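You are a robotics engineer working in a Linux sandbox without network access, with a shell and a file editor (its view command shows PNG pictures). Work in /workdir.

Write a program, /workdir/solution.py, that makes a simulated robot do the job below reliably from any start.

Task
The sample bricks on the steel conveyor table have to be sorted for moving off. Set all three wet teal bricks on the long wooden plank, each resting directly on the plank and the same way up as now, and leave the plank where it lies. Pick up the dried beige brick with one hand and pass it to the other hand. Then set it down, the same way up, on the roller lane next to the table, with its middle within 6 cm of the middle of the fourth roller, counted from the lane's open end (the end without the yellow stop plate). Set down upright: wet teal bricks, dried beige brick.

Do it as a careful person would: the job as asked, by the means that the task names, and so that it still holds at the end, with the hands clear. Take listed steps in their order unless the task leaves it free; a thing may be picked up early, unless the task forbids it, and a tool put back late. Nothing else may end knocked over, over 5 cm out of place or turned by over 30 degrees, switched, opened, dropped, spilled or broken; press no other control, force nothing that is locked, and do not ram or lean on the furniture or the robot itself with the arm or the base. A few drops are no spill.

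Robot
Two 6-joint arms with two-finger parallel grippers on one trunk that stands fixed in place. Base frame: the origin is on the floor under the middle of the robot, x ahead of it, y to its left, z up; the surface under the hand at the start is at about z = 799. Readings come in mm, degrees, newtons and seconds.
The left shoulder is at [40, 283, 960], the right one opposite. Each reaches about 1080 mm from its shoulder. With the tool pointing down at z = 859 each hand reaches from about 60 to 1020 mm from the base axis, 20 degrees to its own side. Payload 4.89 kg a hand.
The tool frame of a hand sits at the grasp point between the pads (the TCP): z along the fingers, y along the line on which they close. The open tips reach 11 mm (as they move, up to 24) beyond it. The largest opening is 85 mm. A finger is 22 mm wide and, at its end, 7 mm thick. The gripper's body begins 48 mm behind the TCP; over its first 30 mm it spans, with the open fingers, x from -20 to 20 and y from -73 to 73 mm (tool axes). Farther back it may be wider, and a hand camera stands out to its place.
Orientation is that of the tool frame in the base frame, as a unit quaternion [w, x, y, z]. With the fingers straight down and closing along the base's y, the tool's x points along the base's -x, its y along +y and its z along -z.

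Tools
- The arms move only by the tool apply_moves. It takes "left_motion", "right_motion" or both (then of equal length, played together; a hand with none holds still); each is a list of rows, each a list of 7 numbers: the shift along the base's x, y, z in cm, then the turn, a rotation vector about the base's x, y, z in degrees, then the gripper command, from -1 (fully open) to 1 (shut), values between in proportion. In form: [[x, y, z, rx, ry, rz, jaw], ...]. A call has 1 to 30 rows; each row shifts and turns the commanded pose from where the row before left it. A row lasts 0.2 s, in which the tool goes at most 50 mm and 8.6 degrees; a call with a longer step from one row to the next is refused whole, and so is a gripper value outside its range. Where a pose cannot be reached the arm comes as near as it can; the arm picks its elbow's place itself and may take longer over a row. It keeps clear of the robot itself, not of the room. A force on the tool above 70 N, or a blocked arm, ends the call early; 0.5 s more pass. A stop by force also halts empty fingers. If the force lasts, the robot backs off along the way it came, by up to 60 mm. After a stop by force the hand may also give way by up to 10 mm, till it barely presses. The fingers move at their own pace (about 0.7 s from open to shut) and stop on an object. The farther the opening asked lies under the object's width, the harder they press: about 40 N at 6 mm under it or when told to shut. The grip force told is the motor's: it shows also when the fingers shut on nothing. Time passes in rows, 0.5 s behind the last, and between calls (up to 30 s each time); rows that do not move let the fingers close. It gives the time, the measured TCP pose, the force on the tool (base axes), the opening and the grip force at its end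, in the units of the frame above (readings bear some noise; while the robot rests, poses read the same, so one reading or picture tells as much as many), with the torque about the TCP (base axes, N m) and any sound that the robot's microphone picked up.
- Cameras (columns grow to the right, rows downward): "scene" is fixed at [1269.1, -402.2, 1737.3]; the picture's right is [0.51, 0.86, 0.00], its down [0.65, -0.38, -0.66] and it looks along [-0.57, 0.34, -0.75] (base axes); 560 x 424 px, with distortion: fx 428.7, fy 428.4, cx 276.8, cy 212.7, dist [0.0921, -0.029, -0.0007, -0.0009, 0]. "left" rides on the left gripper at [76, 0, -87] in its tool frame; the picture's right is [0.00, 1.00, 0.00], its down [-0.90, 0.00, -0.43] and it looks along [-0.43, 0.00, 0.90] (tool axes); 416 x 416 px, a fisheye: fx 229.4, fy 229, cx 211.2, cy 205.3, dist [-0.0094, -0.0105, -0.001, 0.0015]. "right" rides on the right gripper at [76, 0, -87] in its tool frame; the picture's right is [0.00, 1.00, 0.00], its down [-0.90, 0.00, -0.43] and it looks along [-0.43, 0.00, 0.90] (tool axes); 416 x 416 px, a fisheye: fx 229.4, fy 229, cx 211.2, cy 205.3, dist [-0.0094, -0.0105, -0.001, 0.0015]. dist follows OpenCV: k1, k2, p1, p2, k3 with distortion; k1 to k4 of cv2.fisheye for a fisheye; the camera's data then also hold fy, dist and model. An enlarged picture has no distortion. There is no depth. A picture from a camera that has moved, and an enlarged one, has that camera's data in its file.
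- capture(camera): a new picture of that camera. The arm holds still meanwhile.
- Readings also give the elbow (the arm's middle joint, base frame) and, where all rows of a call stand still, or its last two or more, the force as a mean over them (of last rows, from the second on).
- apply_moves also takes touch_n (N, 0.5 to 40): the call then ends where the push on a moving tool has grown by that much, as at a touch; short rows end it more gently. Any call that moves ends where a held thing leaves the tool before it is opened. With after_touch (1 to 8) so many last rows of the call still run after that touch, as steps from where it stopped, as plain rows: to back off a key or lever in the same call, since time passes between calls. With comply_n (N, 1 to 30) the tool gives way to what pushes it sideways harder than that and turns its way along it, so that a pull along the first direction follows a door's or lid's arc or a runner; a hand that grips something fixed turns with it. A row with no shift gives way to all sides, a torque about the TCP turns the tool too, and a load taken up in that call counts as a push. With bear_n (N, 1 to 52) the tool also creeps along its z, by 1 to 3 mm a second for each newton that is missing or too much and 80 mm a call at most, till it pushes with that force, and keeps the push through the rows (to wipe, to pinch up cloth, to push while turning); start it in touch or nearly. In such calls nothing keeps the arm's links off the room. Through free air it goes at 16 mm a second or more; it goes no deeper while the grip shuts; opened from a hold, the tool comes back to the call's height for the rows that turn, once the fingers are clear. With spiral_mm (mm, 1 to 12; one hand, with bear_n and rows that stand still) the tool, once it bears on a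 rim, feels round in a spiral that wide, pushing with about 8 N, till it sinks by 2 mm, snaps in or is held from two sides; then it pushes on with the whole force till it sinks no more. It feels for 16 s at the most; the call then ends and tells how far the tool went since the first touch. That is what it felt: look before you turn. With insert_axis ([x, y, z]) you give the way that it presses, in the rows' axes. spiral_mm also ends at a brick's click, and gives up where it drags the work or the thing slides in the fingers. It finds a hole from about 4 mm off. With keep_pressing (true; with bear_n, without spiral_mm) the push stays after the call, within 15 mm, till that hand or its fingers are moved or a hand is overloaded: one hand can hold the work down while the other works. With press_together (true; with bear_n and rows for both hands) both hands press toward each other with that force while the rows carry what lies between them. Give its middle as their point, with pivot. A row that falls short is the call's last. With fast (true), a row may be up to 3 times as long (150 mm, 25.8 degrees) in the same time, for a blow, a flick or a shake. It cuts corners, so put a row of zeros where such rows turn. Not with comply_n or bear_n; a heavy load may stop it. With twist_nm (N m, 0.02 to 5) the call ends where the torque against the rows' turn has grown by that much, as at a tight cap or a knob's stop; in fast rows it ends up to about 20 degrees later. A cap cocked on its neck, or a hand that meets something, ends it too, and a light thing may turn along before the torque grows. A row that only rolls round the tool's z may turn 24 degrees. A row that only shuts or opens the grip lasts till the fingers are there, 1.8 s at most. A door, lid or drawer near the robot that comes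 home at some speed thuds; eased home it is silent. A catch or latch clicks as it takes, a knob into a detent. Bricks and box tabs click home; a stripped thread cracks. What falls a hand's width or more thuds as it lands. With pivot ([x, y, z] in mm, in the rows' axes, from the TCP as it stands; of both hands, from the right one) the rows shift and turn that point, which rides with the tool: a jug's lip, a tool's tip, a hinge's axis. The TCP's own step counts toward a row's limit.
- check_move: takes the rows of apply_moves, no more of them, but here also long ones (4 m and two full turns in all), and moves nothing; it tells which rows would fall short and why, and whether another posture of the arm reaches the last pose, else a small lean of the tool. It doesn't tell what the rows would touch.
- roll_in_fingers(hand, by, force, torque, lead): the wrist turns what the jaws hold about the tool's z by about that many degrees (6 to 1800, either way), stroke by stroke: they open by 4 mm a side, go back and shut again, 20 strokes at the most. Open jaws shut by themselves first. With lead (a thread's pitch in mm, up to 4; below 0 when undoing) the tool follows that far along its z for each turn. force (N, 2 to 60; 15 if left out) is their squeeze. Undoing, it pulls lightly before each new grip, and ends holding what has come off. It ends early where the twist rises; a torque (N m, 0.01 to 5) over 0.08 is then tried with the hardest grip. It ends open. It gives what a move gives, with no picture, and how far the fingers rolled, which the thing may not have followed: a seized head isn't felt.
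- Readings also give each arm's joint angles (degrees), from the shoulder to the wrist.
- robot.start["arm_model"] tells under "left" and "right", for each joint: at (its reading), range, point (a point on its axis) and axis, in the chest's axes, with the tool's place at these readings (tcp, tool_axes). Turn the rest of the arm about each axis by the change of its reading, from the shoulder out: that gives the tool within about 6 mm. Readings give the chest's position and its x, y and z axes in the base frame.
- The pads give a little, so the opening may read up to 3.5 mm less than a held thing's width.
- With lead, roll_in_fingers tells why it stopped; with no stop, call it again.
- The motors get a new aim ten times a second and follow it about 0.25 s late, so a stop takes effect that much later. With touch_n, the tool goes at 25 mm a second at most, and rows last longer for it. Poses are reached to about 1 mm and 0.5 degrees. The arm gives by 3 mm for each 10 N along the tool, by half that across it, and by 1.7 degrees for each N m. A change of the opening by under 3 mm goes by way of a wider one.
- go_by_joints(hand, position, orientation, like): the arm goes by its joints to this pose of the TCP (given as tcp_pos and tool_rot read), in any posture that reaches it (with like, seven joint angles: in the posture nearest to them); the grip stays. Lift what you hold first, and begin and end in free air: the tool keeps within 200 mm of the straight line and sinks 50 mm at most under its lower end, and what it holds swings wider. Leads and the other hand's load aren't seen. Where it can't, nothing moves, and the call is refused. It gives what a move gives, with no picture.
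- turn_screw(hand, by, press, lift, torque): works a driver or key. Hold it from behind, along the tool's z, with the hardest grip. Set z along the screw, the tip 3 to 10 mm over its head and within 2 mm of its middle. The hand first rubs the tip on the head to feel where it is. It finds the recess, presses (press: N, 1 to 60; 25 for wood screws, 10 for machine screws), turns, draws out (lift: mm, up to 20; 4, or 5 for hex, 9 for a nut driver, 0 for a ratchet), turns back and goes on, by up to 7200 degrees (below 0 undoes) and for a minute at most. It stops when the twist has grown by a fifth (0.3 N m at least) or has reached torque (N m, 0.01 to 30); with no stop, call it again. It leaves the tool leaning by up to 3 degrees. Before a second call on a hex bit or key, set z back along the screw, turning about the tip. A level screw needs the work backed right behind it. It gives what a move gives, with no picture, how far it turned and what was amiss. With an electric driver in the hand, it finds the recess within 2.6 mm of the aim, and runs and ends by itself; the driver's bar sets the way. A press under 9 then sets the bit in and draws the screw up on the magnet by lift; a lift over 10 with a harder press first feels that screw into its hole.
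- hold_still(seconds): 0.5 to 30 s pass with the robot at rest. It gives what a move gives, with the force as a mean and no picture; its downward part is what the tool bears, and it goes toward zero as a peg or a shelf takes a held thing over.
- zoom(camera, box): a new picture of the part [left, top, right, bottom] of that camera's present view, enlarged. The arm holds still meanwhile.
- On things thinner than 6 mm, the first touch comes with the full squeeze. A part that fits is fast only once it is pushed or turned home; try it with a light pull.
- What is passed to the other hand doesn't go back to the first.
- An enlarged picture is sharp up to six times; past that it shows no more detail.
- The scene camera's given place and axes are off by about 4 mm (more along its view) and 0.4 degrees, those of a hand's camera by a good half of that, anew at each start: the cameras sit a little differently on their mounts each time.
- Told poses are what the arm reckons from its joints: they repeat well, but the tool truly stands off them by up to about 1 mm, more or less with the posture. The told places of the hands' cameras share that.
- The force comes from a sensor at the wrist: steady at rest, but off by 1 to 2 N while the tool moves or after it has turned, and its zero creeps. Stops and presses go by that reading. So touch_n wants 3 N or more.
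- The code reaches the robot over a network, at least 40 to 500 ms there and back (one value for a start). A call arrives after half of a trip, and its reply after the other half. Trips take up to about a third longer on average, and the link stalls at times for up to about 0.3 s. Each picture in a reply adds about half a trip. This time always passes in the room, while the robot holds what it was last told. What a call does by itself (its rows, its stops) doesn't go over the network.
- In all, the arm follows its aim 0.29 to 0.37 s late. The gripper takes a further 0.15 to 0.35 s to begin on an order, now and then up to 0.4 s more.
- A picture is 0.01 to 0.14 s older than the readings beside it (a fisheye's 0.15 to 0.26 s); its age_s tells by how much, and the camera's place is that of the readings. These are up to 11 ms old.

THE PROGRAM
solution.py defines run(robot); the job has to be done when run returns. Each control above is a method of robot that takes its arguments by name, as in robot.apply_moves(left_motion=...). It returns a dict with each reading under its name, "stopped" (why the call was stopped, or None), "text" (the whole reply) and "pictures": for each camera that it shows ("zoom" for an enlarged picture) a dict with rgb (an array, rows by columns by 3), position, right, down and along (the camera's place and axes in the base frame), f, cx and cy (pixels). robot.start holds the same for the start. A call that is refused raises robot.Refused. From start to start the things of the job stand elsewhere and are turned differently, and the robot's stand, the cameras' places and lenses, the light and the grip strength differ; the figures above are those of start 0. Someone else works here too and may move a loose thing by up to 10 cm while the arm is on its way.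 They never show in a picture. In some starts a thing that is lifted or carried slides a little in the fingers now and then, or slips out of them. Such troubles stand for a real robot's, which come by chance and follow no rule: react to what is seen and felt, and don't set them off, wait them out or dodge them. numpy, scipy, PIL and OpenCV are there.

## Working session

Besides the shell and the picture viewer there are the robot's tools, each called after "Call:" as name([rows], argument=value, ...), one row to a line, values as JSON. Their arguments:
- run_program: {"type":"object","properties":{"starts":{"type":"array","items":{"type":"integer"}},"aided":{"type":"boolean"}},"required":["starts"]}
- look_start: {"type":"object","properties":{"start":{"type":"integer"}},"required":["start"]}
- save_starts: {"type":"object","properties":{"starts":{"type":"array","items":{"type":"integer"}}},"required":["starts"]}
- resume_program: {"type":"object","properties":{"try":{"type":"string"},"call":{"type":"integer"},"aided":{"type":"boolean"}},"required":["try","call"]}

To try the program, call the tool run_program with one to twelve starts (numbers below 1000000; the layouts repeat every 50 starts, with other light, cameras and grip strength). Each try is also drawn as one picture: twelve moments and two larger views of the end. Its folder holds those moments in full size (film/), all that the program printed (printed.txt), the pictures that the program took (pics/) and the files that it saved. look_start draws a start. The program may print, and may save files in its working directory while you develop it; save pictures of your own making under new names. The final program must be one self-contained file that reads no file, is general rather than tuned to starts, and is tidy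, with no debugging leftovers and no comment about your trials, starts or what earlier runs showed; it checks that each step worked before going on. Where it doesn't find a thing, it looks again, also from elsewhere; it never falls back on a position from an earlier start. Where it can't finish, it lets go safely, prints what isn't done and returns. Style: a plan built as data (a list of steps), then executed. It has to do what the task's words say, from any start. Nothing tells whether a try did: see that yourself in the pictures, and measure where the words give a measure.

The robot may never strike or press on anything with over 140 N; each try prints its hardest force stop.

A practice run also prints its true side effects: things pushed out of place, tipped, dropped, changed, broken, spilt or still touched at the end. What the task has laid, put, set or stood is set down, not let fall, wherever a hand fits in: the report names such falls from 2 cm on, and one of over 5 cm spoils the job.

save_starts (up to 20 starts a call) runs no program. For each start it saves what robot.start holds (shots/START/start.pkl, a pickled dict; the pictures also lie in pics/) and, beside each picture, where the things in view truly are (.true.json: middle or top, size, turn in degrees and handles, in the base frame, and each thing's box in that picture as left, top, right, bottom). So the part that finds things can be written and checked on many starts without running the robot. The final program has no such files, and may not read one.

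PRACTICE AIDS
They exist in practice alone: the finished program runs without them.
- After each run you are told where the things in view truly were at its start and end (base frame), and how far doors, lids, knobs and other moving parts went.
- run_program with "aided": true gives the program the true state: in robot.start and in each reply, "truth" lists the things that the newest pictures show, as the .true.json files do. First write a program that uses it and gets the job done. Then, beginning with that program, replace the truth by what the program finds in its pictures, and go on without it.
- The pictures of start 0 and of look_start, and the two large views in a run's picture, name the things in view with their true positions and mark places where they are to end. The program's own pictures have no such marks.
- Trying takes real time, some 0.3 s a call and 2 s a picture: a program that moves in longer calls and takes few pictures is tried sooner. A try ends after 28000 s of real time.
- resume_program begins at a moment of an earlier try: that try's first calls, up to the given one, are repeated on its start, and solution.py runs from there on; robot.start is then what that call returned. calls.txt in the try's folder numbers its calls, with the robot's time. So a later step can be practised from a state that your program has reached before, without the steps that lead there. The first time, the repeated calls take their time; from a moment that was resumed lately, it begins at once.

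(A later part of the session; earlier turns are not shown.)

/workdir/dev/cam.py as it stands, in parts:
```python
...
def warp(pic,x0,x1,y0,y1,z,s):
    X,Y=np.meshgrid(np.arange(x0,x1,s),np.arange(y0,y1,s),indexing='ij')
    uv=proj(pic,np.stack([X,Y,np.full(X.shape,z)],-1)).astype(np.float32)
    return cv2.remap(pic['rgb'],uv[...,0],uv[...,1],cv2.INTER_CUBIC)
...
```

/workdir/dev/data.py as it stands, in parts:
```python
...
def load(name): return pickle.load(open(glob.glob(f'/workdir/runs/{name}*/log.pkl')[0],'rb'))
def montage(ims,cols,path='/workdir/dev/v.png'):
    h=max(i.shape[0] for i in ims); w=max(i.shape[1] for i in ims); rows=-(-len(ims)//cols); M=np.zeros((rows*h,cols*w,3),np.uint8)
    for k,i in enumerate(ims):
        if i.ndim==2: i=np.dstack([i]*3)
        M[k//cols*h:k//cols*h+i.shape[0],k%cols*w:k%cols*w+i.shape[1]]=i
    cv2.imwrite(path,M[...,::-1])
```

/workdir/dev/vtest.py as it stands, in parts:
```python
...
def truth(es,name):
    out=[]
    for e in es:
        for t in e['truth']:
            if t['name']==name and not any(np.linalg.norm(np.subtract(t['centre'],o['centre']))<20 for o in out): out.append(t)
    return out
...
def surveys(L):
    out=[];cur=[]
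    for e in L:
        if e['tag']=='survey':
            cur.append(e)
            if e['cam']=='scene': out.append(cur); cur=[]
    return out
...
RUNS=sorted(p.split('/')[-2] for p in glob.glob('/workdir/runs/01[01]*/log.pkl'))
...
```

```bash
cd /workdir; cat parts/5_steps.py parts/4_eyes_truth.py parts/9_dev.py
```

```text
# ---------------------------------------------------------------- the job
# The dried brick is gripped beside its middle, so that there is room for both hands. The
# fingers point at its middle, and it is carried tilted so that it hangs straight below them.

HANG_TILT = 27.0
HANG_LENGTH = 43.0
CARRY_GAP = 22.0


def hang_pose(xy, yaw, tilt, lowest):
    """The hand's pose on the dried brick, whose end under the camera is raised by tilt."""
    height = lowest + np.abs(unit(tilt)) @ [DRY[2], DRY[0]] / 2
    return backed(np.array([*xy, height, yaw, 0, tilt - HANG_TILT]), HANG_LENGTH)


class Job:
    def __init__(self, robot):
        self.arms = Arms(robot)
        self.eyes = Eyes(robot, self.arms)
        self.scene = None
        self.area = None

    def look_over(self):
        self.scene = self.eyes.survey()
        corners = np.vstack([thing.corners() for thing in (*self.scene.wet, self.scene.dry, self.scene.plank)])
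        known = corners if self.area is None else np.vstack([corners, self.area])
        self.area = np.array([known.min(0), known.max(0)])

    def take_hold(self, hand, brick, pose_on):
        """Closes a hand on a standing brick, looking at it twice on the way. Returns the brick as last seen."""
        arms = self.arms
        for height in (130, 45):
            goal = backed(pose_on(brick), height)
            arms.travel({hand: goal}) if height > 100 else arms.move({hand: [goal]})
            seen = self.eyes.check_brick(hand, brick)
            if np.linalg.norm(seen.xy - brick.xy) > 15 or abs(seen.yaw - brick.yaw) > 6:
                raise Trouble("the brick has been moved")
            brick = seen
        arms.move({hand: [backed(pose_on(brick), 32), pose_on(brick)]}, speed=5, touch_n=7)
        self.close_on(hand, brick.size)
        return brick

    def close_on(self, hand, size):
        self.arms.set_jaw(hand, SHUT)
        if abs(self.arms.width(hand) - size[1]) > 5:
            raise Trouble("the fingers did not close on the brick")

    def require_load(self, hand, least):
        if self.arms.load(hand) < least:
            raise Trouble("the brick no longer hangs in the hand")

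    def load_wet_brick(self, count):
        """Wheels one more wet brick onto the plank, unless that many stand on it already."""
        scene, arms, hand = self.scene, self.arms, "left"
        loaded = [brick for brick in scene.wet if brick.base > TABLE]
        if len(loaded) >= count:
            return
        waiting = [brick for brick in scene.wet if brick.base == TABLE]
        plan = plan_hauls(waiting, loaded, scene.plank, [scene.dry, scene.lane], self.area + [[-3], [0]])
        if not plan:
            raise Trouble("no way leads to a free place on the plank")
        haul, grip = plan[0], plan[0].grip
        brick = self.take_hold(hand, haul.brick, lambda b: grip.pose(b.rear(), b.yaw, 0))

        tilts = np.linspace(0, TRAVEL_TILT, 5)
        arms.move({hand: [lifted(grip.pose(brick.rear(), brick.yaw, t), min(t, 5)) for t in tilts]}, speed=7)
        self.require_load(hand, 12)
        way = fine(haul.route + np.r_[brick.rear() - haul.route[0, :2], 0])
        arms.move({hand: grip.pose(way[:, :2], way[:, 2], TRAVEL_TILT)}, speed=14)
        self.require_load(hand, 12)

        plank, rear = self.eyes.check_plank(hand, scene.plank), way[-1, :2]
        arms.move({hand: ramp(plank, rear, grip, haul.overhang)}, speed=12)
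        self.require_load(hand, 12)
        arms.move({hand: rock_down(plank, rear, grip, haul.overhang, haul.lean)}, speed=7)
        arms.relax(hand)
        arms.release(hand)
        self.look_over()
        if sum(brick.base > TABLE for brick in self.scene.wet) <= len(loaded):
            raise Trouble("the brick does not stand on the plank")

    def lift_dried_brick(self, hand):
        arms, brick = self.arms, self.scene.dry
        wanted = -90 if hand == "left" else 0
        options = []
        for yaw in (wrap(brick.yaw), wrap(brick.yaw + 180)):
            poses = [hang_pose(brick.xy, yaw, 0, TABLE), hang_pose(brick.xy, yaw, HANG_TILT, TABLE + CARRY_GAP)]
            camera = strip(brick.xy, yaw, -170, 0, 80)
            if spare_reach(hand, poses + [backed(poses[0], 130)]).min() > 16:
                crowded = min(gap(camera, other.footprint) for other in self.scene.wet) < 10
                options.append((crowded, abs(yaw - wanted), yaw))
        if not options:
            raise Trouble("the dried brick is out of reach")
        brick = self.take_hold(hand, brick._replace(yaw=min(options)[2]), lambda b: hang_pose(b.xy, b.yaw, 0, TABLE))
        rise = [hang_pose(brick.xy, brick.yaw, t, TABLE) for t in np.linspace(0, HANG_TILT, 7)]
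        arms.move({hand: rise}, speed=6)
        arms.move({hand: [hang_pose(brick.xy, brick.yaw, HANG_TILT, TABLE + CARRY_GAP - 8)]}, speed=3)
        self.require_load(hand, 25)

    def bring_to_other_hand(self):
        arms, scene = self.arms, self.scene
        limit = min(thing.corners()[:, 0].min() for thing in (*scene.wet, scene.plank)) - 165
        x, y, _, yaw = arms.pose("left")[:4]
        meeting = min(limit, 560), scene.lane.y + 400
        way = [(min(x, limit), y, yaw), (*meeting, -90)]
        arms.move({"left": [hang_pose(p[:2], p[2], HANG_TILT, TABLE + CARRY_GAP) for p in way]}, speed=12)
        self.require_load("left", 25)

    def pass_dried_brick(self):
        arms = self.arms
        middle = backed(arms.pose("left"), -HANG_LENGTH)
        take = backed(np.r_[middle[:3], middle[3] + 180, 0, -2 * HANG_TILT], HANG_LENGTH)
        arms.travel({"right": backed(take, 130)})
        arms.move({"right": [backed(take, 50)]})
        middle = self.eyes.check_held("right", np.r_[middle[:5], HANG_TILT])
        take = backed(np.r_[middle[:3], middle[3] + 180, -middle[4], -middle[5] - HANG_TILT], HANG_LENGTH)
        arms.move({"right": [backed(take, 35), take]}, speed=5, touch_n=6)
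        self.close_on("right", DRY)

        axis = turn(middle).apply([0, 1, 0])
        swings = Rotation.from_rotvec(np.linspace(0, take[5], 13)[:, None] * axis, degrees=True)
        paths = {}
        for hand in SIDE:
            pose = arms.pose(hand)
            paths[hand] = np.c_[middle[:3] + swings.apply(pose[:3] - middle[:3]),
                                (swings * turn(pose)).as_euler("ZXY", degrees=True)]
        arms.move(paths, speed=14)
        arms.relax("left")
        self.require_load("right", 18)
        arms.release("left")
        arms.move({"left": [backed(arms.pose("left"), 80), PARK["left"]]})
        self.require_load("right", 25)

    def set_on_lane(self):
        arms, hand = self.arms, "right"
        goal, over = self.scene.roller, RAIL_TOP + CARRY_GAP
        x, y, _, yaw = arms.pose(hand)[:4]
        beside = x, min(y, goal[1] + 340)
        arms.move({hand: [hang_pose((x, y), yaw, HANG_TILT, TABLE + CARRY_GAP), hang_pose(beside, 0, HANG_TILT, TABLE + CARRY_GAP)]}, speed=12)
        arms.move({hand: [hang_pose(beside, 0, HANG_TILT, over)]}, speed=3)
        self.require_load(hand, 25)
        toe = goal + [DRY[0] / 2 + 4, 0]

        def toe_down(tilt, lowest):
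            return hang_pose(toe - [unit(tilt) @ [DRY[0], -DRY[2]] / 2, 0], 0, tilt, lowest)

        arms.move({hand: [toe_down(HANG_TILT, over)]}, speed=12)
        self.require_load(hand, 25)
        self.eyes.check_held(hand, np.r_[backed(arms.pose(hand), -HANG_LENGTH)[:5], HANG_TILT])
        arms.move({hand: [toe_down(HANG_TILT, TABLE + 2)]}, speed=4)
        arms.move({hand: [toe_down(t, TABLE + 2) for t in np.linspace(HANG_TILT, 0, 7)]}, speed=6)
        arms.relax(hand)
        arms.release(hand)
        self.look_over()

    def let_go(self):
        """Sets down whatever a hand still holds, and takes the hands clear."""
        for hand in SIDE:
            if self.arms.jaw[hand] == SHUT:
                self.arms.relax(hand, rounds=25)
            self.arms.release(hand)


Step = namedtuple("Step", "what action arguments redo_from")

PLAN = [
    Step("find the bricks, the plank and the lane", Job.look_over, (), 0),
    Step("set the first wet brick on the plank", Job.load_wet_brick, (1,), 0),
    Step("set the second wet brick on the plank", Job.load_wet_brick, (2,), 0),
    Step("set the third wet brick on the plank", Job.load_wet_brick, (3,), 0),
    Step("pick up the dried brick with the left hand", Job.lift_dried_brick, ("left",), 0),
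    Step("bring the dried brick to the right hand", Job.bring_to_other_hand, (), 0),
    Step("pass the dried brick to the right hand", Job.pass_dried_brick, (), 0),
    Step("set the dried brick on the lane", Job.set_on_lane, (), 0),
]


def run(robot):
    job, at, troubles = Job(robot), 0, 0
    while at < len(PLAN):
        step = PLAN[at]
        try:
            step.action(job, *step.arguments)
            at += 1
        except (Trouble, robot.Refused) as trouble:
            print(f"Could not {step.what}: {trouble}")
            job.let_go()
            troubles += 1
            if troubles > 3:
                print("Not done:", "; ".join(s.what for s in PLAN[at:]))
                return
            at = step.redo_from
Scene = namedtuple("Scene", "wet dry plank lane roller")
PARK = {"left": [520, 450, 1250, 0, 0, 0], "right": [380, -450, 1200, 0, 0, 0]}
class Eyes:
    def __init__(s, robot, arms): s.robot, s.arms, s.first = robot, arms, True
    def look(s, cam, tag): return shoot(s.robot, s.arms, cam, tag)['truth']
    def things(s, tr, name, size):
        out = []
        for t in tr:
            if t['name'] == name and not any(np.linalg.norm(o.xy - t['centre'][:2]) < 20 for o in out):
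                base = TABLE + 22 if size is WET and abs(t['centre'][2] - 882) < 3 and t['tilt'] < 2 else TABLE
                out.append(Thing(size, *map(float, t['centre'][:2]), float(wrap(t['yaw'], 90)), base))
        return out
    def survey(s):
        s.arms.travel({'left': [640, 150, 1270, 20, 0, 0], 'right': [560, -350, 1200, 0, 0, 0]})
        tr = s.look('left', 'survey') + s.look('right', 'survey')
        s.arms.travel({'left': [640, 600, 1270, -20, 0, 0], 'right': PARK['right']})
        tr = s.look('left', 'survey') + s.look('scene', 'survey') + tr
        r4 = np.array([t for t in tr if t['name'] == 'fourth lane roller'][0]['centre'][:2], float)
        trace('   survey', sorted({(t['name'][:3], *t['centre'], t['yaw'], t['tilt']) for t in tr if 'brick' in t['name'] or 'plank' in t['name']}), r4)
        return Scene(s.things(tr, 'wet brick', WET), s.things(tr, 'dried brick', DRY)[0], s.things(tr, 'wooden plank', PLANK)[0],
                     Thing(np.array([540, 360, 30.]), r4[0] + 70, r4[1], 0, TABLE), r4)
    def check_brick(s, hand, brick):
        tr = s.look(hand, 'check')
        return min(s.things(tr, 'wet brick' if brick.size is WET else 'dried brick', brick.size), key=lambda t: np.linalg.norm(t.xy - brick.xy)).facing(brick.yaw)
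    def check_plank(s, hand, plank):
        tr = s.look(hand, 'plank') + s.look('scene', 'plank')
        return s.things(tr, 'wooden plank', PLANK)[0]
    def check_held(s, hand, middle):
        tr = s.look(hand, 'held') + s.look('scene', 'held')
        t = [t for t in tr if t['name'] == 'dried brick'][0]
        trace('   held', t['centre'] - middle[:3], t['yaw'], t['tilt'], middle)
        return np.r_[t['centre'], middle[3:5], t['tilt']]


# ---- development hooks
import pickle, sys
np.set_printoptions(precision=1, suppress=True, linewidth=220)
LOG = []
TRACE = None
_print = print
def trace(*a): _print(*a, file=TRACE, flush=True)
def print(*a): trace(*a); _print(*[str(x)[:160] for x in a])
def shoot(robot, arms, cam, tag):
    rep = robot.capture(camera=cam)
    LOG.append(dict(tag=tag, cam=cam, pic=rep['pictures'][cam], truth=rep.get('truth'), pose={h: arms.pose(h) for h in SIDE}, t=arms.readings['time_s'], width={h: arms.width(h) for h in SIDE}))
    return rep
_send = Arms.send
def send(self, rows, **options):
    out = _send(self, rows, **options); l = self.readings
    f = sys._getframe(1)
    while f.f_code.co_name in ('move', 'set_jaw', 'travel'): f = f.f_back
    for h in SIDE:
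        if self.jaw[h] == SHUT or (out and h in rows):
            p = self.pose(h); txt = ''
            tr = [t for t in l.get('truth') or [] if 'brick' in t['name']]
            if tr:
                t = min(tr, key=lambda t: np.linalg.norm(t['centre'] - p[:3]))
                txt = f"| {t['centre']} y{t['yaw']} t{t['tilt']} in {turn(p).inv().apply(t['centre'] - p[:3])}"
            trace(f"{l['time_s']:.0f} {f.f_code.co_name[:9]}:{f.f_lineno} {h[0]}", p, 'F', self.force(h), 'M', np.round(turn(p).inv().apply(l[h + '_moment']), 2).tolist(), 'w', l[h + '_grip_width'], 'g', l[h + '_grasp_force'], txt, (out or '')[:100])
    return out
Arms.send = send
_run = run
def run(robot):
    global TRACE
    TRACE = open('trace.txt', 'w')
    try: _run(robot)
    finally: TRACE.close(); pickle.dump(dict(start=robot.start, log=LOG), open('log.pkl', 'wb'))
```

```bash
cd /workdir; cat parts/4a_vision.py; cat dev/data.py dev/vtest.py
```

```text
# ---------------------------------------------------------------- seeing

CAMERAS = ("scene", "left", "right")
CELL = 4.0
GRID = columns(*np.meshgrid(np.arange(200, 1200, CELL), np.arange(-720, 1160, CELL), indexing="ij"), 0)


def sample(image, uv):
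    uv = uv.astype(np.float32)
    return cv2.remap(image, uv[..., 0], uv[..., 1], cv2.INTER_LINEAR, borderMode=cv2.BORDER_REPLICATE)


class View:
    """A picture with its camera. A mount is that camera's shift (mm) and turn (mrad) from its told place."""

    def __init__(self, camera, picture, hand_pose=None):
        self.index, self.lens, self.hand_pose = CAMERAS.index(camera), picture, hand_pose
        self.eye = np.array(picture["position"], float)
        self.axes = np.array([picture[axis] for axis in ("right", "down", "along")], float)
        self.colour = cv2.GaussianBlur(np.log(picture["rgb"].astype(np.float32) + 12), (0, 0), 0.7)

    def project(self, points, mounts):
        mount = mounts[self.index]
        a, b, c = mount[3:] / 1000
        local = ((points - self.eye) @ self.axes.T - mount[:3]) @ np.array([[1, -c, b], [c, 1, -a], [-b, a, 1]])
        x, y, z = np.moveaxis(local, -1, 0)
        k = self.lens.get("dist", [0] * 5)
        if self.lens.get("model") == "fisheye":
            r = np.hypot(x, y) + 1e-9
            angle = np.arctan2(r, z)
            scale = angle * np.polyval([*k[3::-1], 1], angle ** 2) / r
            u, v = x * scale, y * scale
        else:
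            x, y = np.clip([x / np.maximum(z, 1), y / np.maximum(z, 1)], -1.1, 1.1)
            r2 = x * x + y * y
            scale = np.polyval([k[4], k[1], k[0], 1], r2)
            u = x * scale + 2 * k[2] * x * y + k[3] * (r2 + 2 * x * x)
            v = y * scale + 2 * k[3] * x * y + k[2] * (r2 + 2 * y * y)
        return columns(self.lens["cx"] + self.lens["f"] * u, self.lens["cy"] + self.lens.get("fy", self.lens["f"]) * v)

    def sees(self, points, uv, boxes=()):
        """Which points are in the picture, and behind neither the camera's own fingers nor a box."""
        seen = np.all((uv > 3) & (uv < np.array(self.colour.shape[1::-1]) - 4), -1)
        if self.hand_pose is not None:
            seen &= np.hypot(uv[..., 0] - self.lens["cx"], uv[..., 1] - self.lens["cy"]) < 0.98 * self.lens["f"]
            tool = (turn(self.hand_pose) * FINGERS_DOWN).as_matrix()
            eye, rays = (self.eye - self.hand_pose[:3]) @ tool, (points - self.eye) @ tool
            share = (eye[0] - 12) / np.maximum(-rays[..., 0], 1e-6)
            _, y, z = np.moveaxis(eye + share[..., None] * rays, -1, 0)
            seen &= (share > 1) | ((z > -38) & (np.abs(y) < 27)) | (z > 22)
        for box in boxes:
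            seen &= ~box.hides(self.eye, points)
        return seen

    def plan(self, height, mounts, boxes=()):
        """The picture laid out on the grid at a height, and where it shows that level."""
        points = GRID + [0, 0, height]
        uv = self.project(points, mounts)
        return sample(self.colour, uv), self.sees(points, uv, boxes)


def outline_guesses(views, mounts, size, height, count, boxes=(), bonus=None):
    """The places and headings at which a rectangle at that height best follows the pictures' edges."""
    total, weight = 0, 0.4
    for view in views:
        image, seen = view.plan(height, mounts, boxes)
        dx, dy = (cv2.Sobel(image, -1, *order, scale=1 / 8) for order in ((0, 1), (1, 0)))
        tensor = np.dstack([(dx * dx - dy * dy).sum(-1), 2 * (dx * dy).sum(-1), (dx * dx + dy * dy).sum(-1)])
        tensor = cv2.GaussianBlur(tensor, (0, 0), 1.0)
        total = total + seen[..., None] * tensor[..., :2] / (tensor[..., 2:] + 0.02 ** 2)
        weight = weight + seen[..., None]
    grain = cv2.GaussianBlur((total / weight).astype(np.float32), (0, 0), 0.8)
    along, across = np.round(size[:2] / CELL / 2).astype(int)
    span = int(np.hypot(*grain.shape[:2]))
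    found = []
    for yaw in np.arange(-90, 90, 3.0) if size[0] > size[1] else np.arange(-24, 24.1, 1.0):
        spin = cv2.getRotationMatrix2D((grain.shape[1] / 2, grain.shape[0] / 2), -yaw, 1)
        spin[:, 2] += span / 2 - np.array(grain.shape[1::-1]) / 2
        facing = cv2.warpAffine((grain @ unit(2 * yaw)).astype(np.float32), spin, (span, span))
        ends, sides = cv2.blur(facing, (2 * across - 1, 1)), cv2.blur(-facing, (1, 2 * along - 1))
        ends, sides = np.sqrt(np.maximum(ends, 0) + 0.02), np.sqrt(np.maximum(sides, 0) + 0.02)
        score = sum(0.2 * np.roll(ends, sign * along, 0) + 0.3 * np.roll(sides, sign * across, 1) for sign in (1, -1))
        if bonus is not None:
            score += cv2.blur(cv2.warpAffine(bonus, spin, (span, span)), (2 * across - 1, 2 * along - 1))
        rows, cols = np.nonzero((score == cv2.dilate(score, np.ones((9, 9)))) & (score > 0.35))
        cells = columns(cols, rows, 1) @ cv2.invertAffineTransform(spin).T
        found.append(np.c_[score[rows, cols], GRID[0, 0, :2] + CELL * cells[:, ::-1], np.full(len(rows), yaw)])
    found = np.vstack(found)
    guesses = []
    while len(found) and len(guesses) < count:
        best = found[np.argmax(found[:, 0]), 1:]
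        guesses.append(best)
        found = found[(np.abs(found[:, 1:3] - best[:2]).max(1) > 16) | (np.abs(wrap(found[:, 3] - best[2], 90)) > 12)]
    return guesses


def teal(view, mounts, colour):
    """How much like a wet brick a colour is (0 to 1), taking the steel table as neutral."""
    points = GRID[60:180:5, 150:380:5] + [0, 0, TABLE]
    uv = view.project(points, mounts)
    table = sample(view.colour, uv)[view.sees(points, uv)]
    if len(table) < 40:
        table = view.colour.reshape(-1, 3)
    table = np.median(table[table[:, 1] >= np.median(table[:, 1])], 0)
    red, green, _ = np.moveaxis(colour - table, -1, 0)
    return np.clip((green - red - 0.03) / 0.05, 0, 1) * (green < -0.1)


def edge_pieces(box, eye):
    """Short runs of points, in the box's own axes, along those of its edges that face eye; and their weights."""
    out = (eye - box.middle) @ box.axes.T
    shown = np.sign(out) * (np.abs(out) - box.size / 2 > 0)
    pieces, weights = [], []
    for axis, signs in itertools.product(range(3), itertools.product((-1, 1), repeat=2)):
        others = [n for n in range(3) if n != axis]
        if box.size[axis] < 30 or not np.any(shown[others] == signs):
            continue
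        count = int(np.clip(box.size[axis] / 28, 3, 16))
        points = np.zeros((count, 5, 3))
        points[..., others] = signs * box.size[others] / 2
        points[..., axis] = np.linspace(-0.47, 0.47, count * 5).reshape(count, 5) * box.size[axis]
        pieces.append(points)
        weights += [1.0 if axis < 2 and signs[1] > 0 else 0.4] * count
    return np.concatenate(pieces), np.array(weights)


Edges = namedtuple("Edges", "points normals targets weights strength miss")


def find_edges(view, mounts, box, reach, boxes):
    """Looks across each visible piece of a box's edges, up to reach mm away, for the edge in the picture."""
    local, weights = edge_pieces(box, view.eye)
    points = box.middle + local @ box.axes
    uv = view.project(points, mounts)
    seen = view.sees(points, uv, boxes).all(1) & (np.linalg.norm(uv[:, -1] - uv[:, 0], axis=-1) > 2)
    if not seen.any():
        return None
    local, weights, points, uv = local[seen], weights[seen], points[seen], uv[seen]
    normals = np.gradient(uv, axis=1)[..., ::-1] * [1, -1]
    normals /= np.linalg.norm(normals, axis=-1, keepdims=True)
    pixels_per_mm = view.lens["f"] / np.linalg.norm(points[:, 2] - view.eye, axis=-1)
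    step = np.maximum(reach * pixels_per_mm / 8, 0.4)
    offsets = np.arange(-10, 11) * step[:, None]
    probes = uv[:, :, None] + normals[:, :, None] * offsets[:, None, :, None]
    profile = sample(view.colour, probes.reshape(len(uv), -1, 2)).reshape(len(uv), 5, -1, 3).mean(1)
    contrast = np.linalg.norm(profile[:, 2:] - profile[:, :-2], axis=-1) / np.minimum(step, 1.5)[:, None]
    peaks = (contrast[:, 1:-1] >= contrast[:, 2:]) & (contrast[:, 1:-1] >= contrast[:, :-2])
    rating = peaks * contrast[:, 1:-1] / (contrast[:, 1:-1] + 0.08) * np.exp(-np.arange(-8, 9) ** 2 / 100)
    rows, best = np.arange(len(uv)), rating.argmax(1) + 1
    before, peak, after = (contrast[rows, best + n] for n in (-1, 0, 1))
    shift = (best - 9 + np.clip((after - before) / (4 * peak - 2 * before - 2 * after + 1e-9), -0.5, 0.5)) * step
    strength = peaks.any(1) * peak ** 2 / (peak ** 2 + 0.05 ** 2)
    noise = np.hypot(0.7, 0.25 * pixels_per_mm)
    targets = ((uv[:, 2] * normals[:, 2]).sum(-1) + shift) / noise
    return Edges(local[:, 2], normals[:, 2] / noise[:, None], targets, weights, strength, shift / noise)


class Fitter:
    """Fits boxes to pictures by their edges, and learns meanwhile how the cameras truly sit."""

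    def __init__(self):
        self.mounts = np.zeros((3, 6))
        self.certainty = np.diag(1 / np.array([[3, 3, 5, 5, 5, 5], [2, 2, 2, 3, 3, 3], [2, 2, 2, 3, 3, 3]]).ravel() ** 2)

    def fit(self, views, shapes, guesses, boxes=(), reaches=(12, 8, 5, 3, 3), learn=False):
        """Each shape makes a box of three numbers. Returns the boxes, and how well the pictures bear them out."""
        values = np.r_[self.mounts.ravel(), np.ravel(guesses)]

        def unpack(values, n):
            return values[:18].reshape(3, 6), shapes[n](values[18 + 3 * n:21 + 3 * n])

        def misses(view, edges, mounts, box):
            return (view.project(box.middle + edges.points @ box.axes, mounts) * edges.normals).sum(-1) - edges.targets

        def measure(reach):
            fitted = [unpack(values, n)[1] for n in range(len(shapes))]
            for view, (n, box) in itertools.product(views, enumerate(fitted)):
                edges = find_edges(view, unpack(values, n)[0], box, reach, [*boxes, *fitted[:n], *fitted[n + 1:]])
                if edges is not None:
                    yield view, n, edges

        prior = np.diag(np.r_[np.zeros(18), np.full(len(values) - 18, 1e-3)])
        prior[:18, :18] = self.certainty
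        for reach in reaches:
            slopes, errors, weights = [np.zeros((0, len(values)))], [[]], [[]]
            for view, n, edges in measure(reach):
                slope = np.zeros((len(edges.miss), len(values)))
                for column in [*range(6 * view.index, 6 * view.index + 6), *range(18 + 3 * n, 21 + 3 * n)]:
                    nudged = values + 0.01 * (np.arange(len(values)) == column)
                    slope[:, column] = (misses(view, edges, *unpack(nudged, n)) + edges.miss) / 0.01
                slopes.append(slope)
                errors.append(edges.miss)
                weights.append(edges.weights * edges.strength)
            slopes, errors, weights = map(np.concatenate, (slopes, errors, weights))
            pull = np.r_[self.certainty @ (self.mounts.ravel() - values[:18]), np.zeros(len(values) - 18)]
            change = np.zeros(len(values))
            for tolerance in (reach / 2, reach / 4, 1):
                trusted = slopes.T * weights / (1 + ((errors - slopes @ change) / max(tolerance, 1)) ** 2)
                normal = trusted @ slopes + prior
                change = np.linalg.solve(normal, trusted @ errors + pull)
            values = values + change
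        agreed, looked = np.zeros(len(shapes)), np.full(len(shapes), 4.0)
        for _, n, edges in measure(3):
            agreed[n] += edges.weights @ (edges.strength * np.exp(-edges.miss ** 2 / 3))
            looked[n] += edges.weights.sum()
        if learn:
            self.mounts, self.certainty = values[:18].reshape(3, 6), np.linalg.inv(np.linalg.inv(normal)[:18, :18])
        return [unpack(values, n)[1] for n in range(len(shapes))], agreed / looked


def resting(size, plank=None):
    return lambda values: at_rest(size, values[:2], values[2], plank)


def find_boxes(fitter, views, size, height, count, boxes=(), guesses=(), plank=None, bonus=None):
    """Boxes of a size with their tops at a height, and their ratings."""
    guesses = [*guesses, *outline_guesses(views, fitter.mounts, size, height, count, boxes, bonus)]
    shape = (lambda v: Box.standing(size, v[:2], v[2], height - size[2])) if plank is None else resting(size, plank)
    fits = [fitter.fit(views, [shape], [guess], boxes) for guess in guesses]
    return [(rating[0], box[0]) for box, rating in fits]

import pickle,glob,numpy as np,cv2
def load(name): return pickle.load(open(glob.glob(f'/workdir/runs/{name}*/log.pkl')[0],'rb'))
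def montage(ims,cols,path='/workdir/dev/v.png'):
    h=max(i.shape[0] for i in ims); w=max(i.shape[1] for i in ims); rows=-(-len(ims)//cols); M=np.zeros((rows*h,cols*w,3),np.uint8)
    for k,i in enumerate(ims):
        if i.ndim==2: i=np.dstack([i]*3)
        M[k//cols*h:k//cols*h+i.shape[0],k%cols*w:k%cols*w+i.shape[1]]=i
    cv2.imwrite(path,M[...,::-1])
import sys,time; sys.path.insert(0,'/workdir/dev')
from data import *
exec(''.join(open('/workdir/parts/'+f).read() for f in('1_geometry.py','4a_vision.py')))
np.set_printoptions(precision=1,suppress=True,linewidth=200)
def view(e): return View(e['cam'],e['pic'],e['pose'].get(e['cam']))
def truth(es,name):
    out=[]
    for e in es:
        for t in e['truth']:
            if t['name']==name and not any(np.linalg.norm(np.subtract(t['centre'],o['centre']))<20 for o in out): out.append(t)
    return out
def err(b,T):
    t=min(T,key=lambda t:np.linalg.norm(b.middle-t['centre'])); return np.r_[b.middle-t['centre'],wrap(b.yaw-t['yaw'],90)]
def surveys(L):
    out=[];cur=[]
    for e in L:
        if e['tag']=='survey':
            cur.append(e)
            if e['cam']=='scene': out.append(cur); cur=[]
    return out
def draw(v,mounts,boxes,scale=1):
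    im=cv2.resize(v.lens['rgb'],None,fx=scale,fy=scale,interpolation=cv2.INTER_CUBIC)
    for b in boxes:
        P,w=edge_pieces(b,v.eye); P=(b.middle+P@b.axes).reshape(-1,3); uv=v.project(P,mounts)
        for p in uv[v.sees(P,uv)][::2]: im[int((p[1]+.5)*scale),int((p[0]+.5)*scale)]=(255,0,0)
    return im
RUNS=sorted(p.split('/')[-2] for p in glob.glob('/workdir/runs/01[01]*/log.pkl'))
if __name__=='__main__':
  for n in RUNS:
    S=surveys(load(n)['log'])[0]; V=[view(e) for e in S]; F=Fitter(); t0=time.time()
    plans=[v.plan(920,F.mounts) for v in V]
    bonus=(sum(teal(v,F.mounts,im)*seen for v,(im,seen) in zip(V,plans))/(0.3+sum(s for _,s in plans))).astype(np.float32)
    R=sorted(find_boxes(F,V,WET,920,8,bonus=0.5*bonus),key=lambda r:-r[0]); T=truth(S,'wet brick')
    print(n,'wet',[(round(r,2),int(np.linalg.norm(err(b,T)))) for r,b in R],'%.1f'%(time.time()-t0))
    wet=[]
    for r,b in R:
        if all(gap(b.footprint,o.footprint)>-10 for o in wet) and len(wet)<3: wet.append(b)
    wet,r=F.fit(V,[resting(WET)]*3,[(b.x,b.y,b.yaw) for b in wet],learn=True); print('  ',r.round(2).tolist(),[err(b,T) for b in wet]); print('   mounts',F.mounts.ravel())
    for size,name,h in((DRY,'dried brick',913),(PLANK,'wooden plank',822)):
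        R=sorted(find_boxes(F,V,size,h,8,boxes=wet),key=lambda r:-r[0]); T=truth(S,name)
        print('  ',name,[(round(r,2),int(np.linalg.norm(err(b,T)))) for r,b in R],err(R[0][1],T),'%.1f'%(time.time()-t0))
```

View /workdir/dev/m0.png

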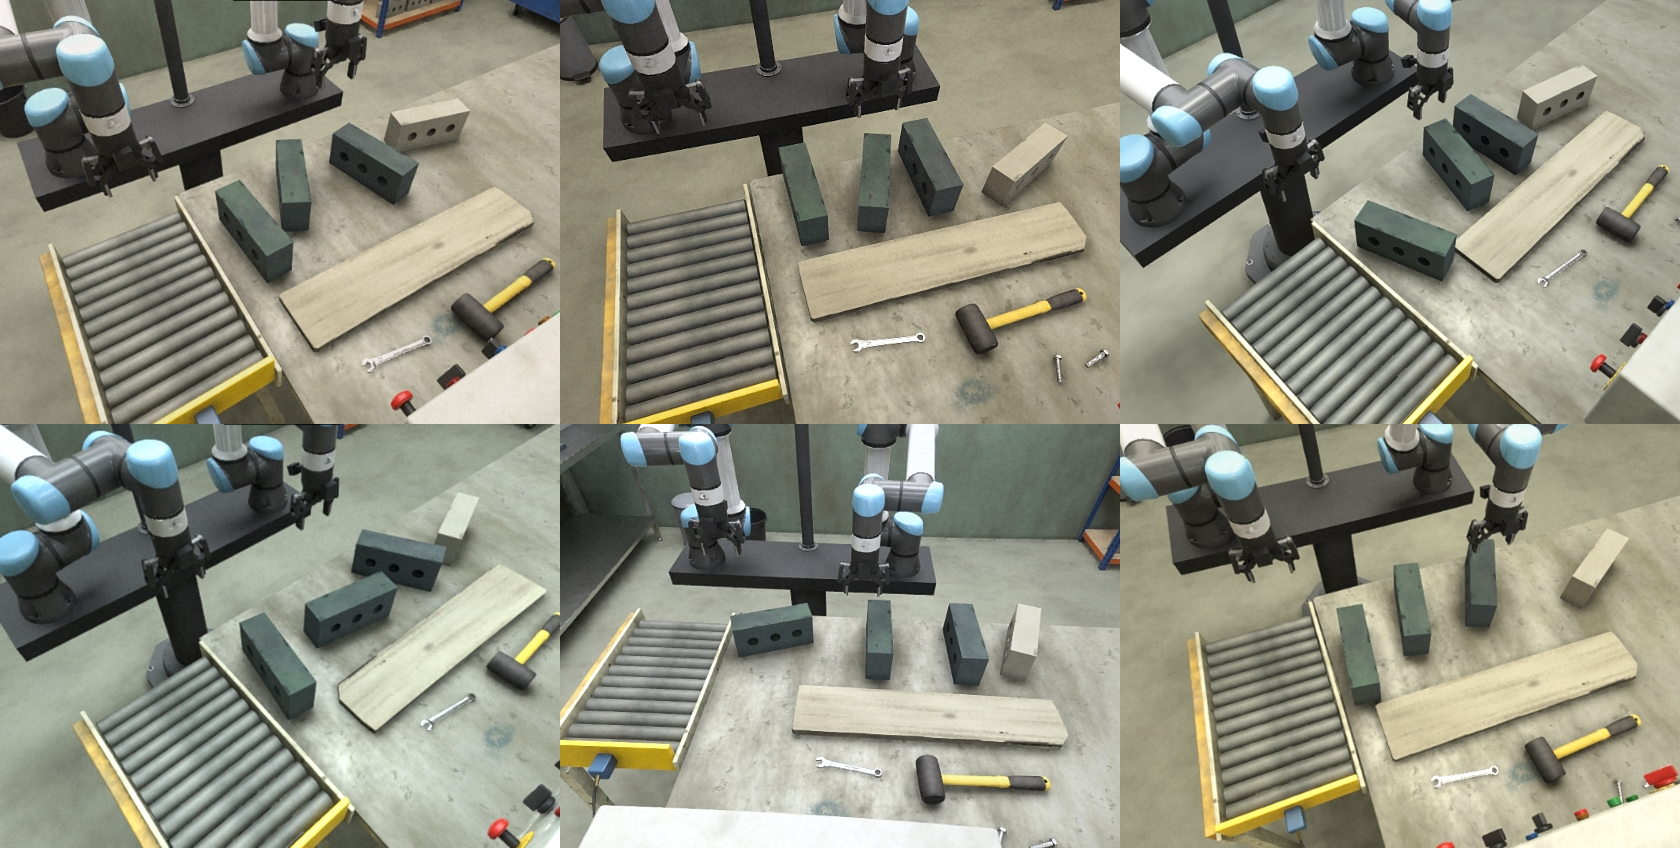

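```bash
cd /workdir; cat dev/vtest2.py dev/cam.py dev/plantest2.py dev/plantest3.py; ls runs/011_start14 runs/011_start14/film; ls shots/0 shots/0/pics; cat shots/0/pics/*scene.true.json | head -c 3000
```

```text
from vtest import *
def tbox(t): return Box(np.array(t['size']),*t['centre'],t['yaw'],0.)
ims=[]
for n in RUNS:
    L=load(n)['log']; SS=surveys(L); G=Fitter()
    for S in SS[:3]+[[e] for e in L if e['tag']=='check'][:6]:
        B=[tbox(t) for t in truth(S,'wet brick')]
        G.fit([view(e) for e in S],[(lambda v,b=b:b) for b in B],[(0,0,0)]*len(B),learn=True)
    S=SS[0]; V=[view(e) for e in S]; F=Fitter(); B=[tbox(t) for t in truth(S,'wet brick')]
    F.fit(V,[resting(WET)]*3,[(b.x,b.y,b.yaw) for b in B],learn=True)
    print(n,'true L',G.mounts[1],'R',G.mounts[2],'learnt L',F.mounts[1])
    for nm,f in(('raw',Fitter()),('learnt',F),('true',G)):
        out=[]
        for e in [e for e in L if e['tag']=='check'][1::2][:4]:
            p=e['pose']['left']; t=min([t for t in e['truth'] if 'brick' in t['name']],key=lambda t:np.linalg.norm(t['centre'][:2]-p[:2])); b=tbox(t).facing(p[3])
            (o,),r=f.fit([view(e)],[resting(b.size)],[(b.x+2,b.y-2,b.yaw+1)]); d=b.axes@(o.middle-b.middle); out.append(f'({d[0]:.1f} {d[1]:.1f} {o.yaw-b.yaw:.1f}|{r[0]:.2f})')
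        print('    ',nm,*out)
    if n in('011_start9',):
        for k in(0,2,3): ims.append(draw(V[k],G.mounts,[tbox(t) for t in truth(S,'wooden plank')],2)[:620,100:760] if k<3 else draw(V[k],G.mounts,[tbox(t) for t in truth(S,'wooden plank')],2)[200:820,400:1060])
montage(ims,2)
import numpy as np, cv2, pickle, json
def proj(pic,P):
    d=np.asarray(P,float)-pic['position']; x,y,z=d@pic['right'],d@pic['down'],d@pic['along']
    k=pic.get('dist')
    if pic.get('model')=='fisheye':
        r=np.hypot(x,y)+1e-9; t=np.arctan2(r,z); t2=t*t
        s=t*(1+t2*(k[0]+t2*(k[1]+t2*(k[2]+t2*k[3]))))/r; a,b=x*s,y*s
    else:
        a,b=x/z,y/z
        if k is not None:
            r2=a*a+b*b; g=1+r2*(k[0]+r2*(k[1]+r2*k[4]))
            a,b=a*g+2*k[2]*a*b+k[3]*(r2+2*a*a), b*g+k[2]*(r2+2*b*b)+2*k[3]*a*b
    return np.stack([pic['cx']+pic['f']*a,pic['cy']+pic.get('fy',pic['f'])*b],-1)
def warp(pic,x0,x1,y0,y1,z,s):
    X,Y=np.meshgrid(np.arange(x0,x1,s),np.arange(y0,y1,s),indexing='ij')
    uv=proj(pic,np.stack([X,Y,np.full(X.shape,z)],-1)).astype(np.float32)
    return cv2.remap(pic['rgb'],uv[...,0],uv[...,1],cv2.INTER_CUBIC)
def shot(s):
    d=pickle.load(open(f'/workdir/shots/{s}/start.pkl','rb')); th={}
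    for c in ['scene','left','right']:
        for t in json.load(open(f'/workdir/shots/{s}/pics/000_{c}.true.json'))['things']:
            th.setdefault((t['name'],tuple(t.get('centre',t.get('top')))),t)
    return d,list(th.values())
import sys,time; sys.path.insert(0,'dev')
exec(open('parts/1_geometry.py').read()+open('parts/2_planner.py').read())
from cam import shot
np.set_printoptions(precision=0,suppress=True,linewidth=200)
def corners(t):
    return np.array([t.xy+a*unit(t.yaw)*t.size[0]/2+b*unit(t.yaw+90)*t.size[1]/2 for a in(-1,1) for b in(-1,1)])
def layout(s):
    d,tr=shot(s)
    f=lambda n,sz:[Thing(sz,*t['centre'][:2],wrap(t['yaw'],90),TABLE) for t in tr if t['name']==n]
    r4=[t for t in tr if t['name']=='fourth lane roller'][0]['centre']
    return f('wet brick',WET),f('dried brick',DRY)[0],f('wooden plank',PLANK)[0],r4
def plan(wet,dry,plank,r4):
    C=np.vstack([corners(t) for t in wet+[dry,plank]]); area=np.array([C.min(0)-3,C.max(0)])
    lane=Thing(np.array([540,360,30.]),r4[0]+70,r4[1],0,TABLE)
    return plan_hauls(wet,[],plank,[dry,lane],area)
if __name__=='__main__':
  for s in range(30):
    t0=time.time(); L=layout(s); P=plan(*L)
    print(s,len(P),[f"c{p.cost:.0f} {p.brick.xy} {p.brick.yaw:.0f}->{p.end.y-L[2].y:.0f} n{len(p.route)} l{p.lean}" for p in P],'%.1fs'%(time.time()-t0))
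import sys; sys.path.insert(0,'dev')
from plantest2 import *
rng=np.random.default_rng(0); bad=0; n=0; costs=[]
for rep in range(3):
  for s in range(30):
    wet,dry,plank,r4=layout(s); C=np.vstack([corners(t) for t in wet+[dry]]); xmin=r4[0]-200
    lane=Thing(np.array([540,360,30.]),r4[0]+70,r4[1],0,TABLE)
    for k in range(200):
        i=rng.integers(3); d=unit(rng.uniform(0,360))*rng.uniform(40,100); w=wet[i]._replace(x=wet[i].x+d[0],y=wet[i].y+d[1],yaw=wet[i].yaw+rng.uniform(-15,15))
        if all(gap(w.footprint,o.footprint)>(22 if o.size[2]>50 else 8) for o in wet[:i]+wet[i+1:]+[dry,plank,lane]) and corners(w)[:,0].min()>xmin: wet[i]=w; break
    P=plan(wet,dry,plank,r4); n+=1; costs.append(max(p.cost for p in P) if P else 0)
    if len(P)<3: bad+=1; print(s,len(P),[(w.xy,round(w.yaw)) for w in wet],plank.xy,r4)
print(bad,n,np.percentile(costs,[50,75,90,100]))
runs/011_start14:
calls.txt
film
film.png
log.pkl
pics
printed.txt
solution.py

runs/011_start14/film:
00_0s.png
01_30s.png
02_58s.png
03_83s.png
04_126s.png
05_169s.png
06_213s.png
07_281s.png
08_387s.png
09_491s.png
10_526s.png
11_578s.png
shots/0:
pics
start.pkl

shots/0/pics:
000_left.json
000_left.png
000_left.true.json
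000_right.json
000_right.png
000_right.true.json
000_scene.json
000_scene.png
000_scene.true.json
{"time_s": 0.0, "things": [{"name": "wet brick", "centre": [581.0, 338.0, 860.0], "size": [254.0, 76.0, 120.0], "yaw": -167.0, "tilt": 0, "foot_top_z": [800.0, 920.0], "box": [329, 122, 419, 205]}, {"name": "wooden plank", "centre": [889.0, 250.0, 811.0], "size": [160.0, 740.0, 22.0], "yaw": 0.0, "tilt": 0, "foot_top_z": [800.0, 822.0], "box": [279, 186, 535, 356]}, {"name": "wet brick", "centre": [630.0, -90.0, 860.0], "size": [254.0, 76.0, 120.0], "yaw": -177.0, "tilt": 0, "foot_top_z": [800.0, 920.0], "box": [215, 179, 293, 284]}, {"name": "wet brick", "centre": [537.0, 87.0, 860.0], "size": [254.0, 76.0, 120.0], "yaw": -27.0, "tilt": 0, "foot_top_z": [800.0, 920.0], "box": [275, 139, 312, 232]}, {"name": "dried brick", "centre": [528.0, 605.0, 856.0], "size": [239.0, 71.0, 113.0], "yaw": 77.0, "tilt": 0, "foot_top_z": [800.0, 913.0], "box": [383, 98, 470, 152]}, {"name": "roller lane", "top": [520.0, -380.0, 800.0], "size": [300.0, 200.0], "yaw": -90.0}, {"name": "fourth lane roller", "centre": [557.0, -380.0, 780.0], "moves": "turns", "axis": [0.0, 1.0, 0.0], "pivot": [557.0, -380.0, 780.0], "now": 0.0, "shut_open": [0.0, 360.0], "box": [74, 243, 202, 309]}, {"name": "fifth lane roller", "centre": [601.0, -380.0, 780.0], "moves": "turns", "axis": [0.0, 1.0, 0.0], "pivot": [601.0, -380.0, 780.0], "now": 0.0, "shut_open": [0.0, 360.0], "box": [78, 254, 209, 324]}, {"name": "third lane roller", "centre": [513.0, -380.0, 780.0], "moves": "turns", "axis": [0.0, 1.0, 0.0], "pivot": [513.0, -380.0, 780.0], "now": 0.0, "shut_open": [0.0, 360.0], "box": [69, 232, 195, 296]}, {"name": "sixth lane roller", "centre": [645.0, -380.0, 780.0], "moves": "turns", "axis": [0.0, 1.0, 0.0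], "pivot": [645.0, -380.0, 780.0], "now": 0.0, "shut_open": [0.0, 360.0], "box": [83, 266, 216, 338]}, {"name": "second lane roller", "centre": [469.0, -380.0, 780.0], "moves": "turns", "axis": [0.0, 1.0, 0.0], "pivot": [469.0, -380.0, 780.0], "now": 0.0, "shut_open": [0.0, 360.0], "box": [65, 221, 189, 282]}, {"name": "seventh lane roller", "centre": [689.0, -380.0, 780.0], "moves": "turns", "axis": [0.0, 1.0, 0.0], "pivot": [689.0, -380.0, 780.0], "now": 0.0, "shut_open": [0.0, 360.0], "box": [88, 278, 223, 355]}, {"name": "first lane roller", "centre": [425.0, -380.0, 780.0], "moves": "turns", "axis": [0.0, 1.0, 0.0], "pivot": [425.0, -380.0, 780.0], "now": 0.0, "shut_open": [0.0, 360.0], "box": [61, 211, 183, 269]}, {"name": "eighth lane roller", "centre": [733.0, -380.0, 780.0], "moves": "turns", "axis": [0.0, 1.0, 0.0], "pivot": [733.0, -380.0, 780.0], "now": 0.0, "shut_open": [0.0, 360.0], "box": [93, 291, 231, 372]}, {"name": "ninth lane roller", "centre": [777.0, -380.0, 780.0], "moves": "turns", "axis": [0.0, 1.0, 0.0], "pivot": [777.0, -380.0, 780.0], "now": 0.0, "shut_open": [0.0, 360.0], "box": [98, 305, 239, 390]}, {"name": "tenth lane roller", "centre": [821.0, -380.0, 780.0], "moves": "turns", "axis": [0.0, 1.0, 0.0], "pivot": [821.0, -380.0, 780.0], "now": 0.0
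```

```bash
cd /workdir/dev; cat > lane0.py <<'E'
from vtest import *
from cam import warp
ims=[]
for n in RUNS[:4]:
    S=surveys(load(n)['log'])[0]; r4=truth(S,'fourth lane roller')[0]['centre']
    for e in S:
        if e['cam']!='left':
            im=warp(e['pic'],r4[0]-260,r4[0]+480,r4[1]-260,r4[1]+260,790,1.6).copy()
            for k in range(-3,9): im[int((260+44*k)/1.6),155:170]=(255,0,0)
            ims.append(im)
montage(ims,4)
E
python3 lane0.py
```

```text
(no output)
```

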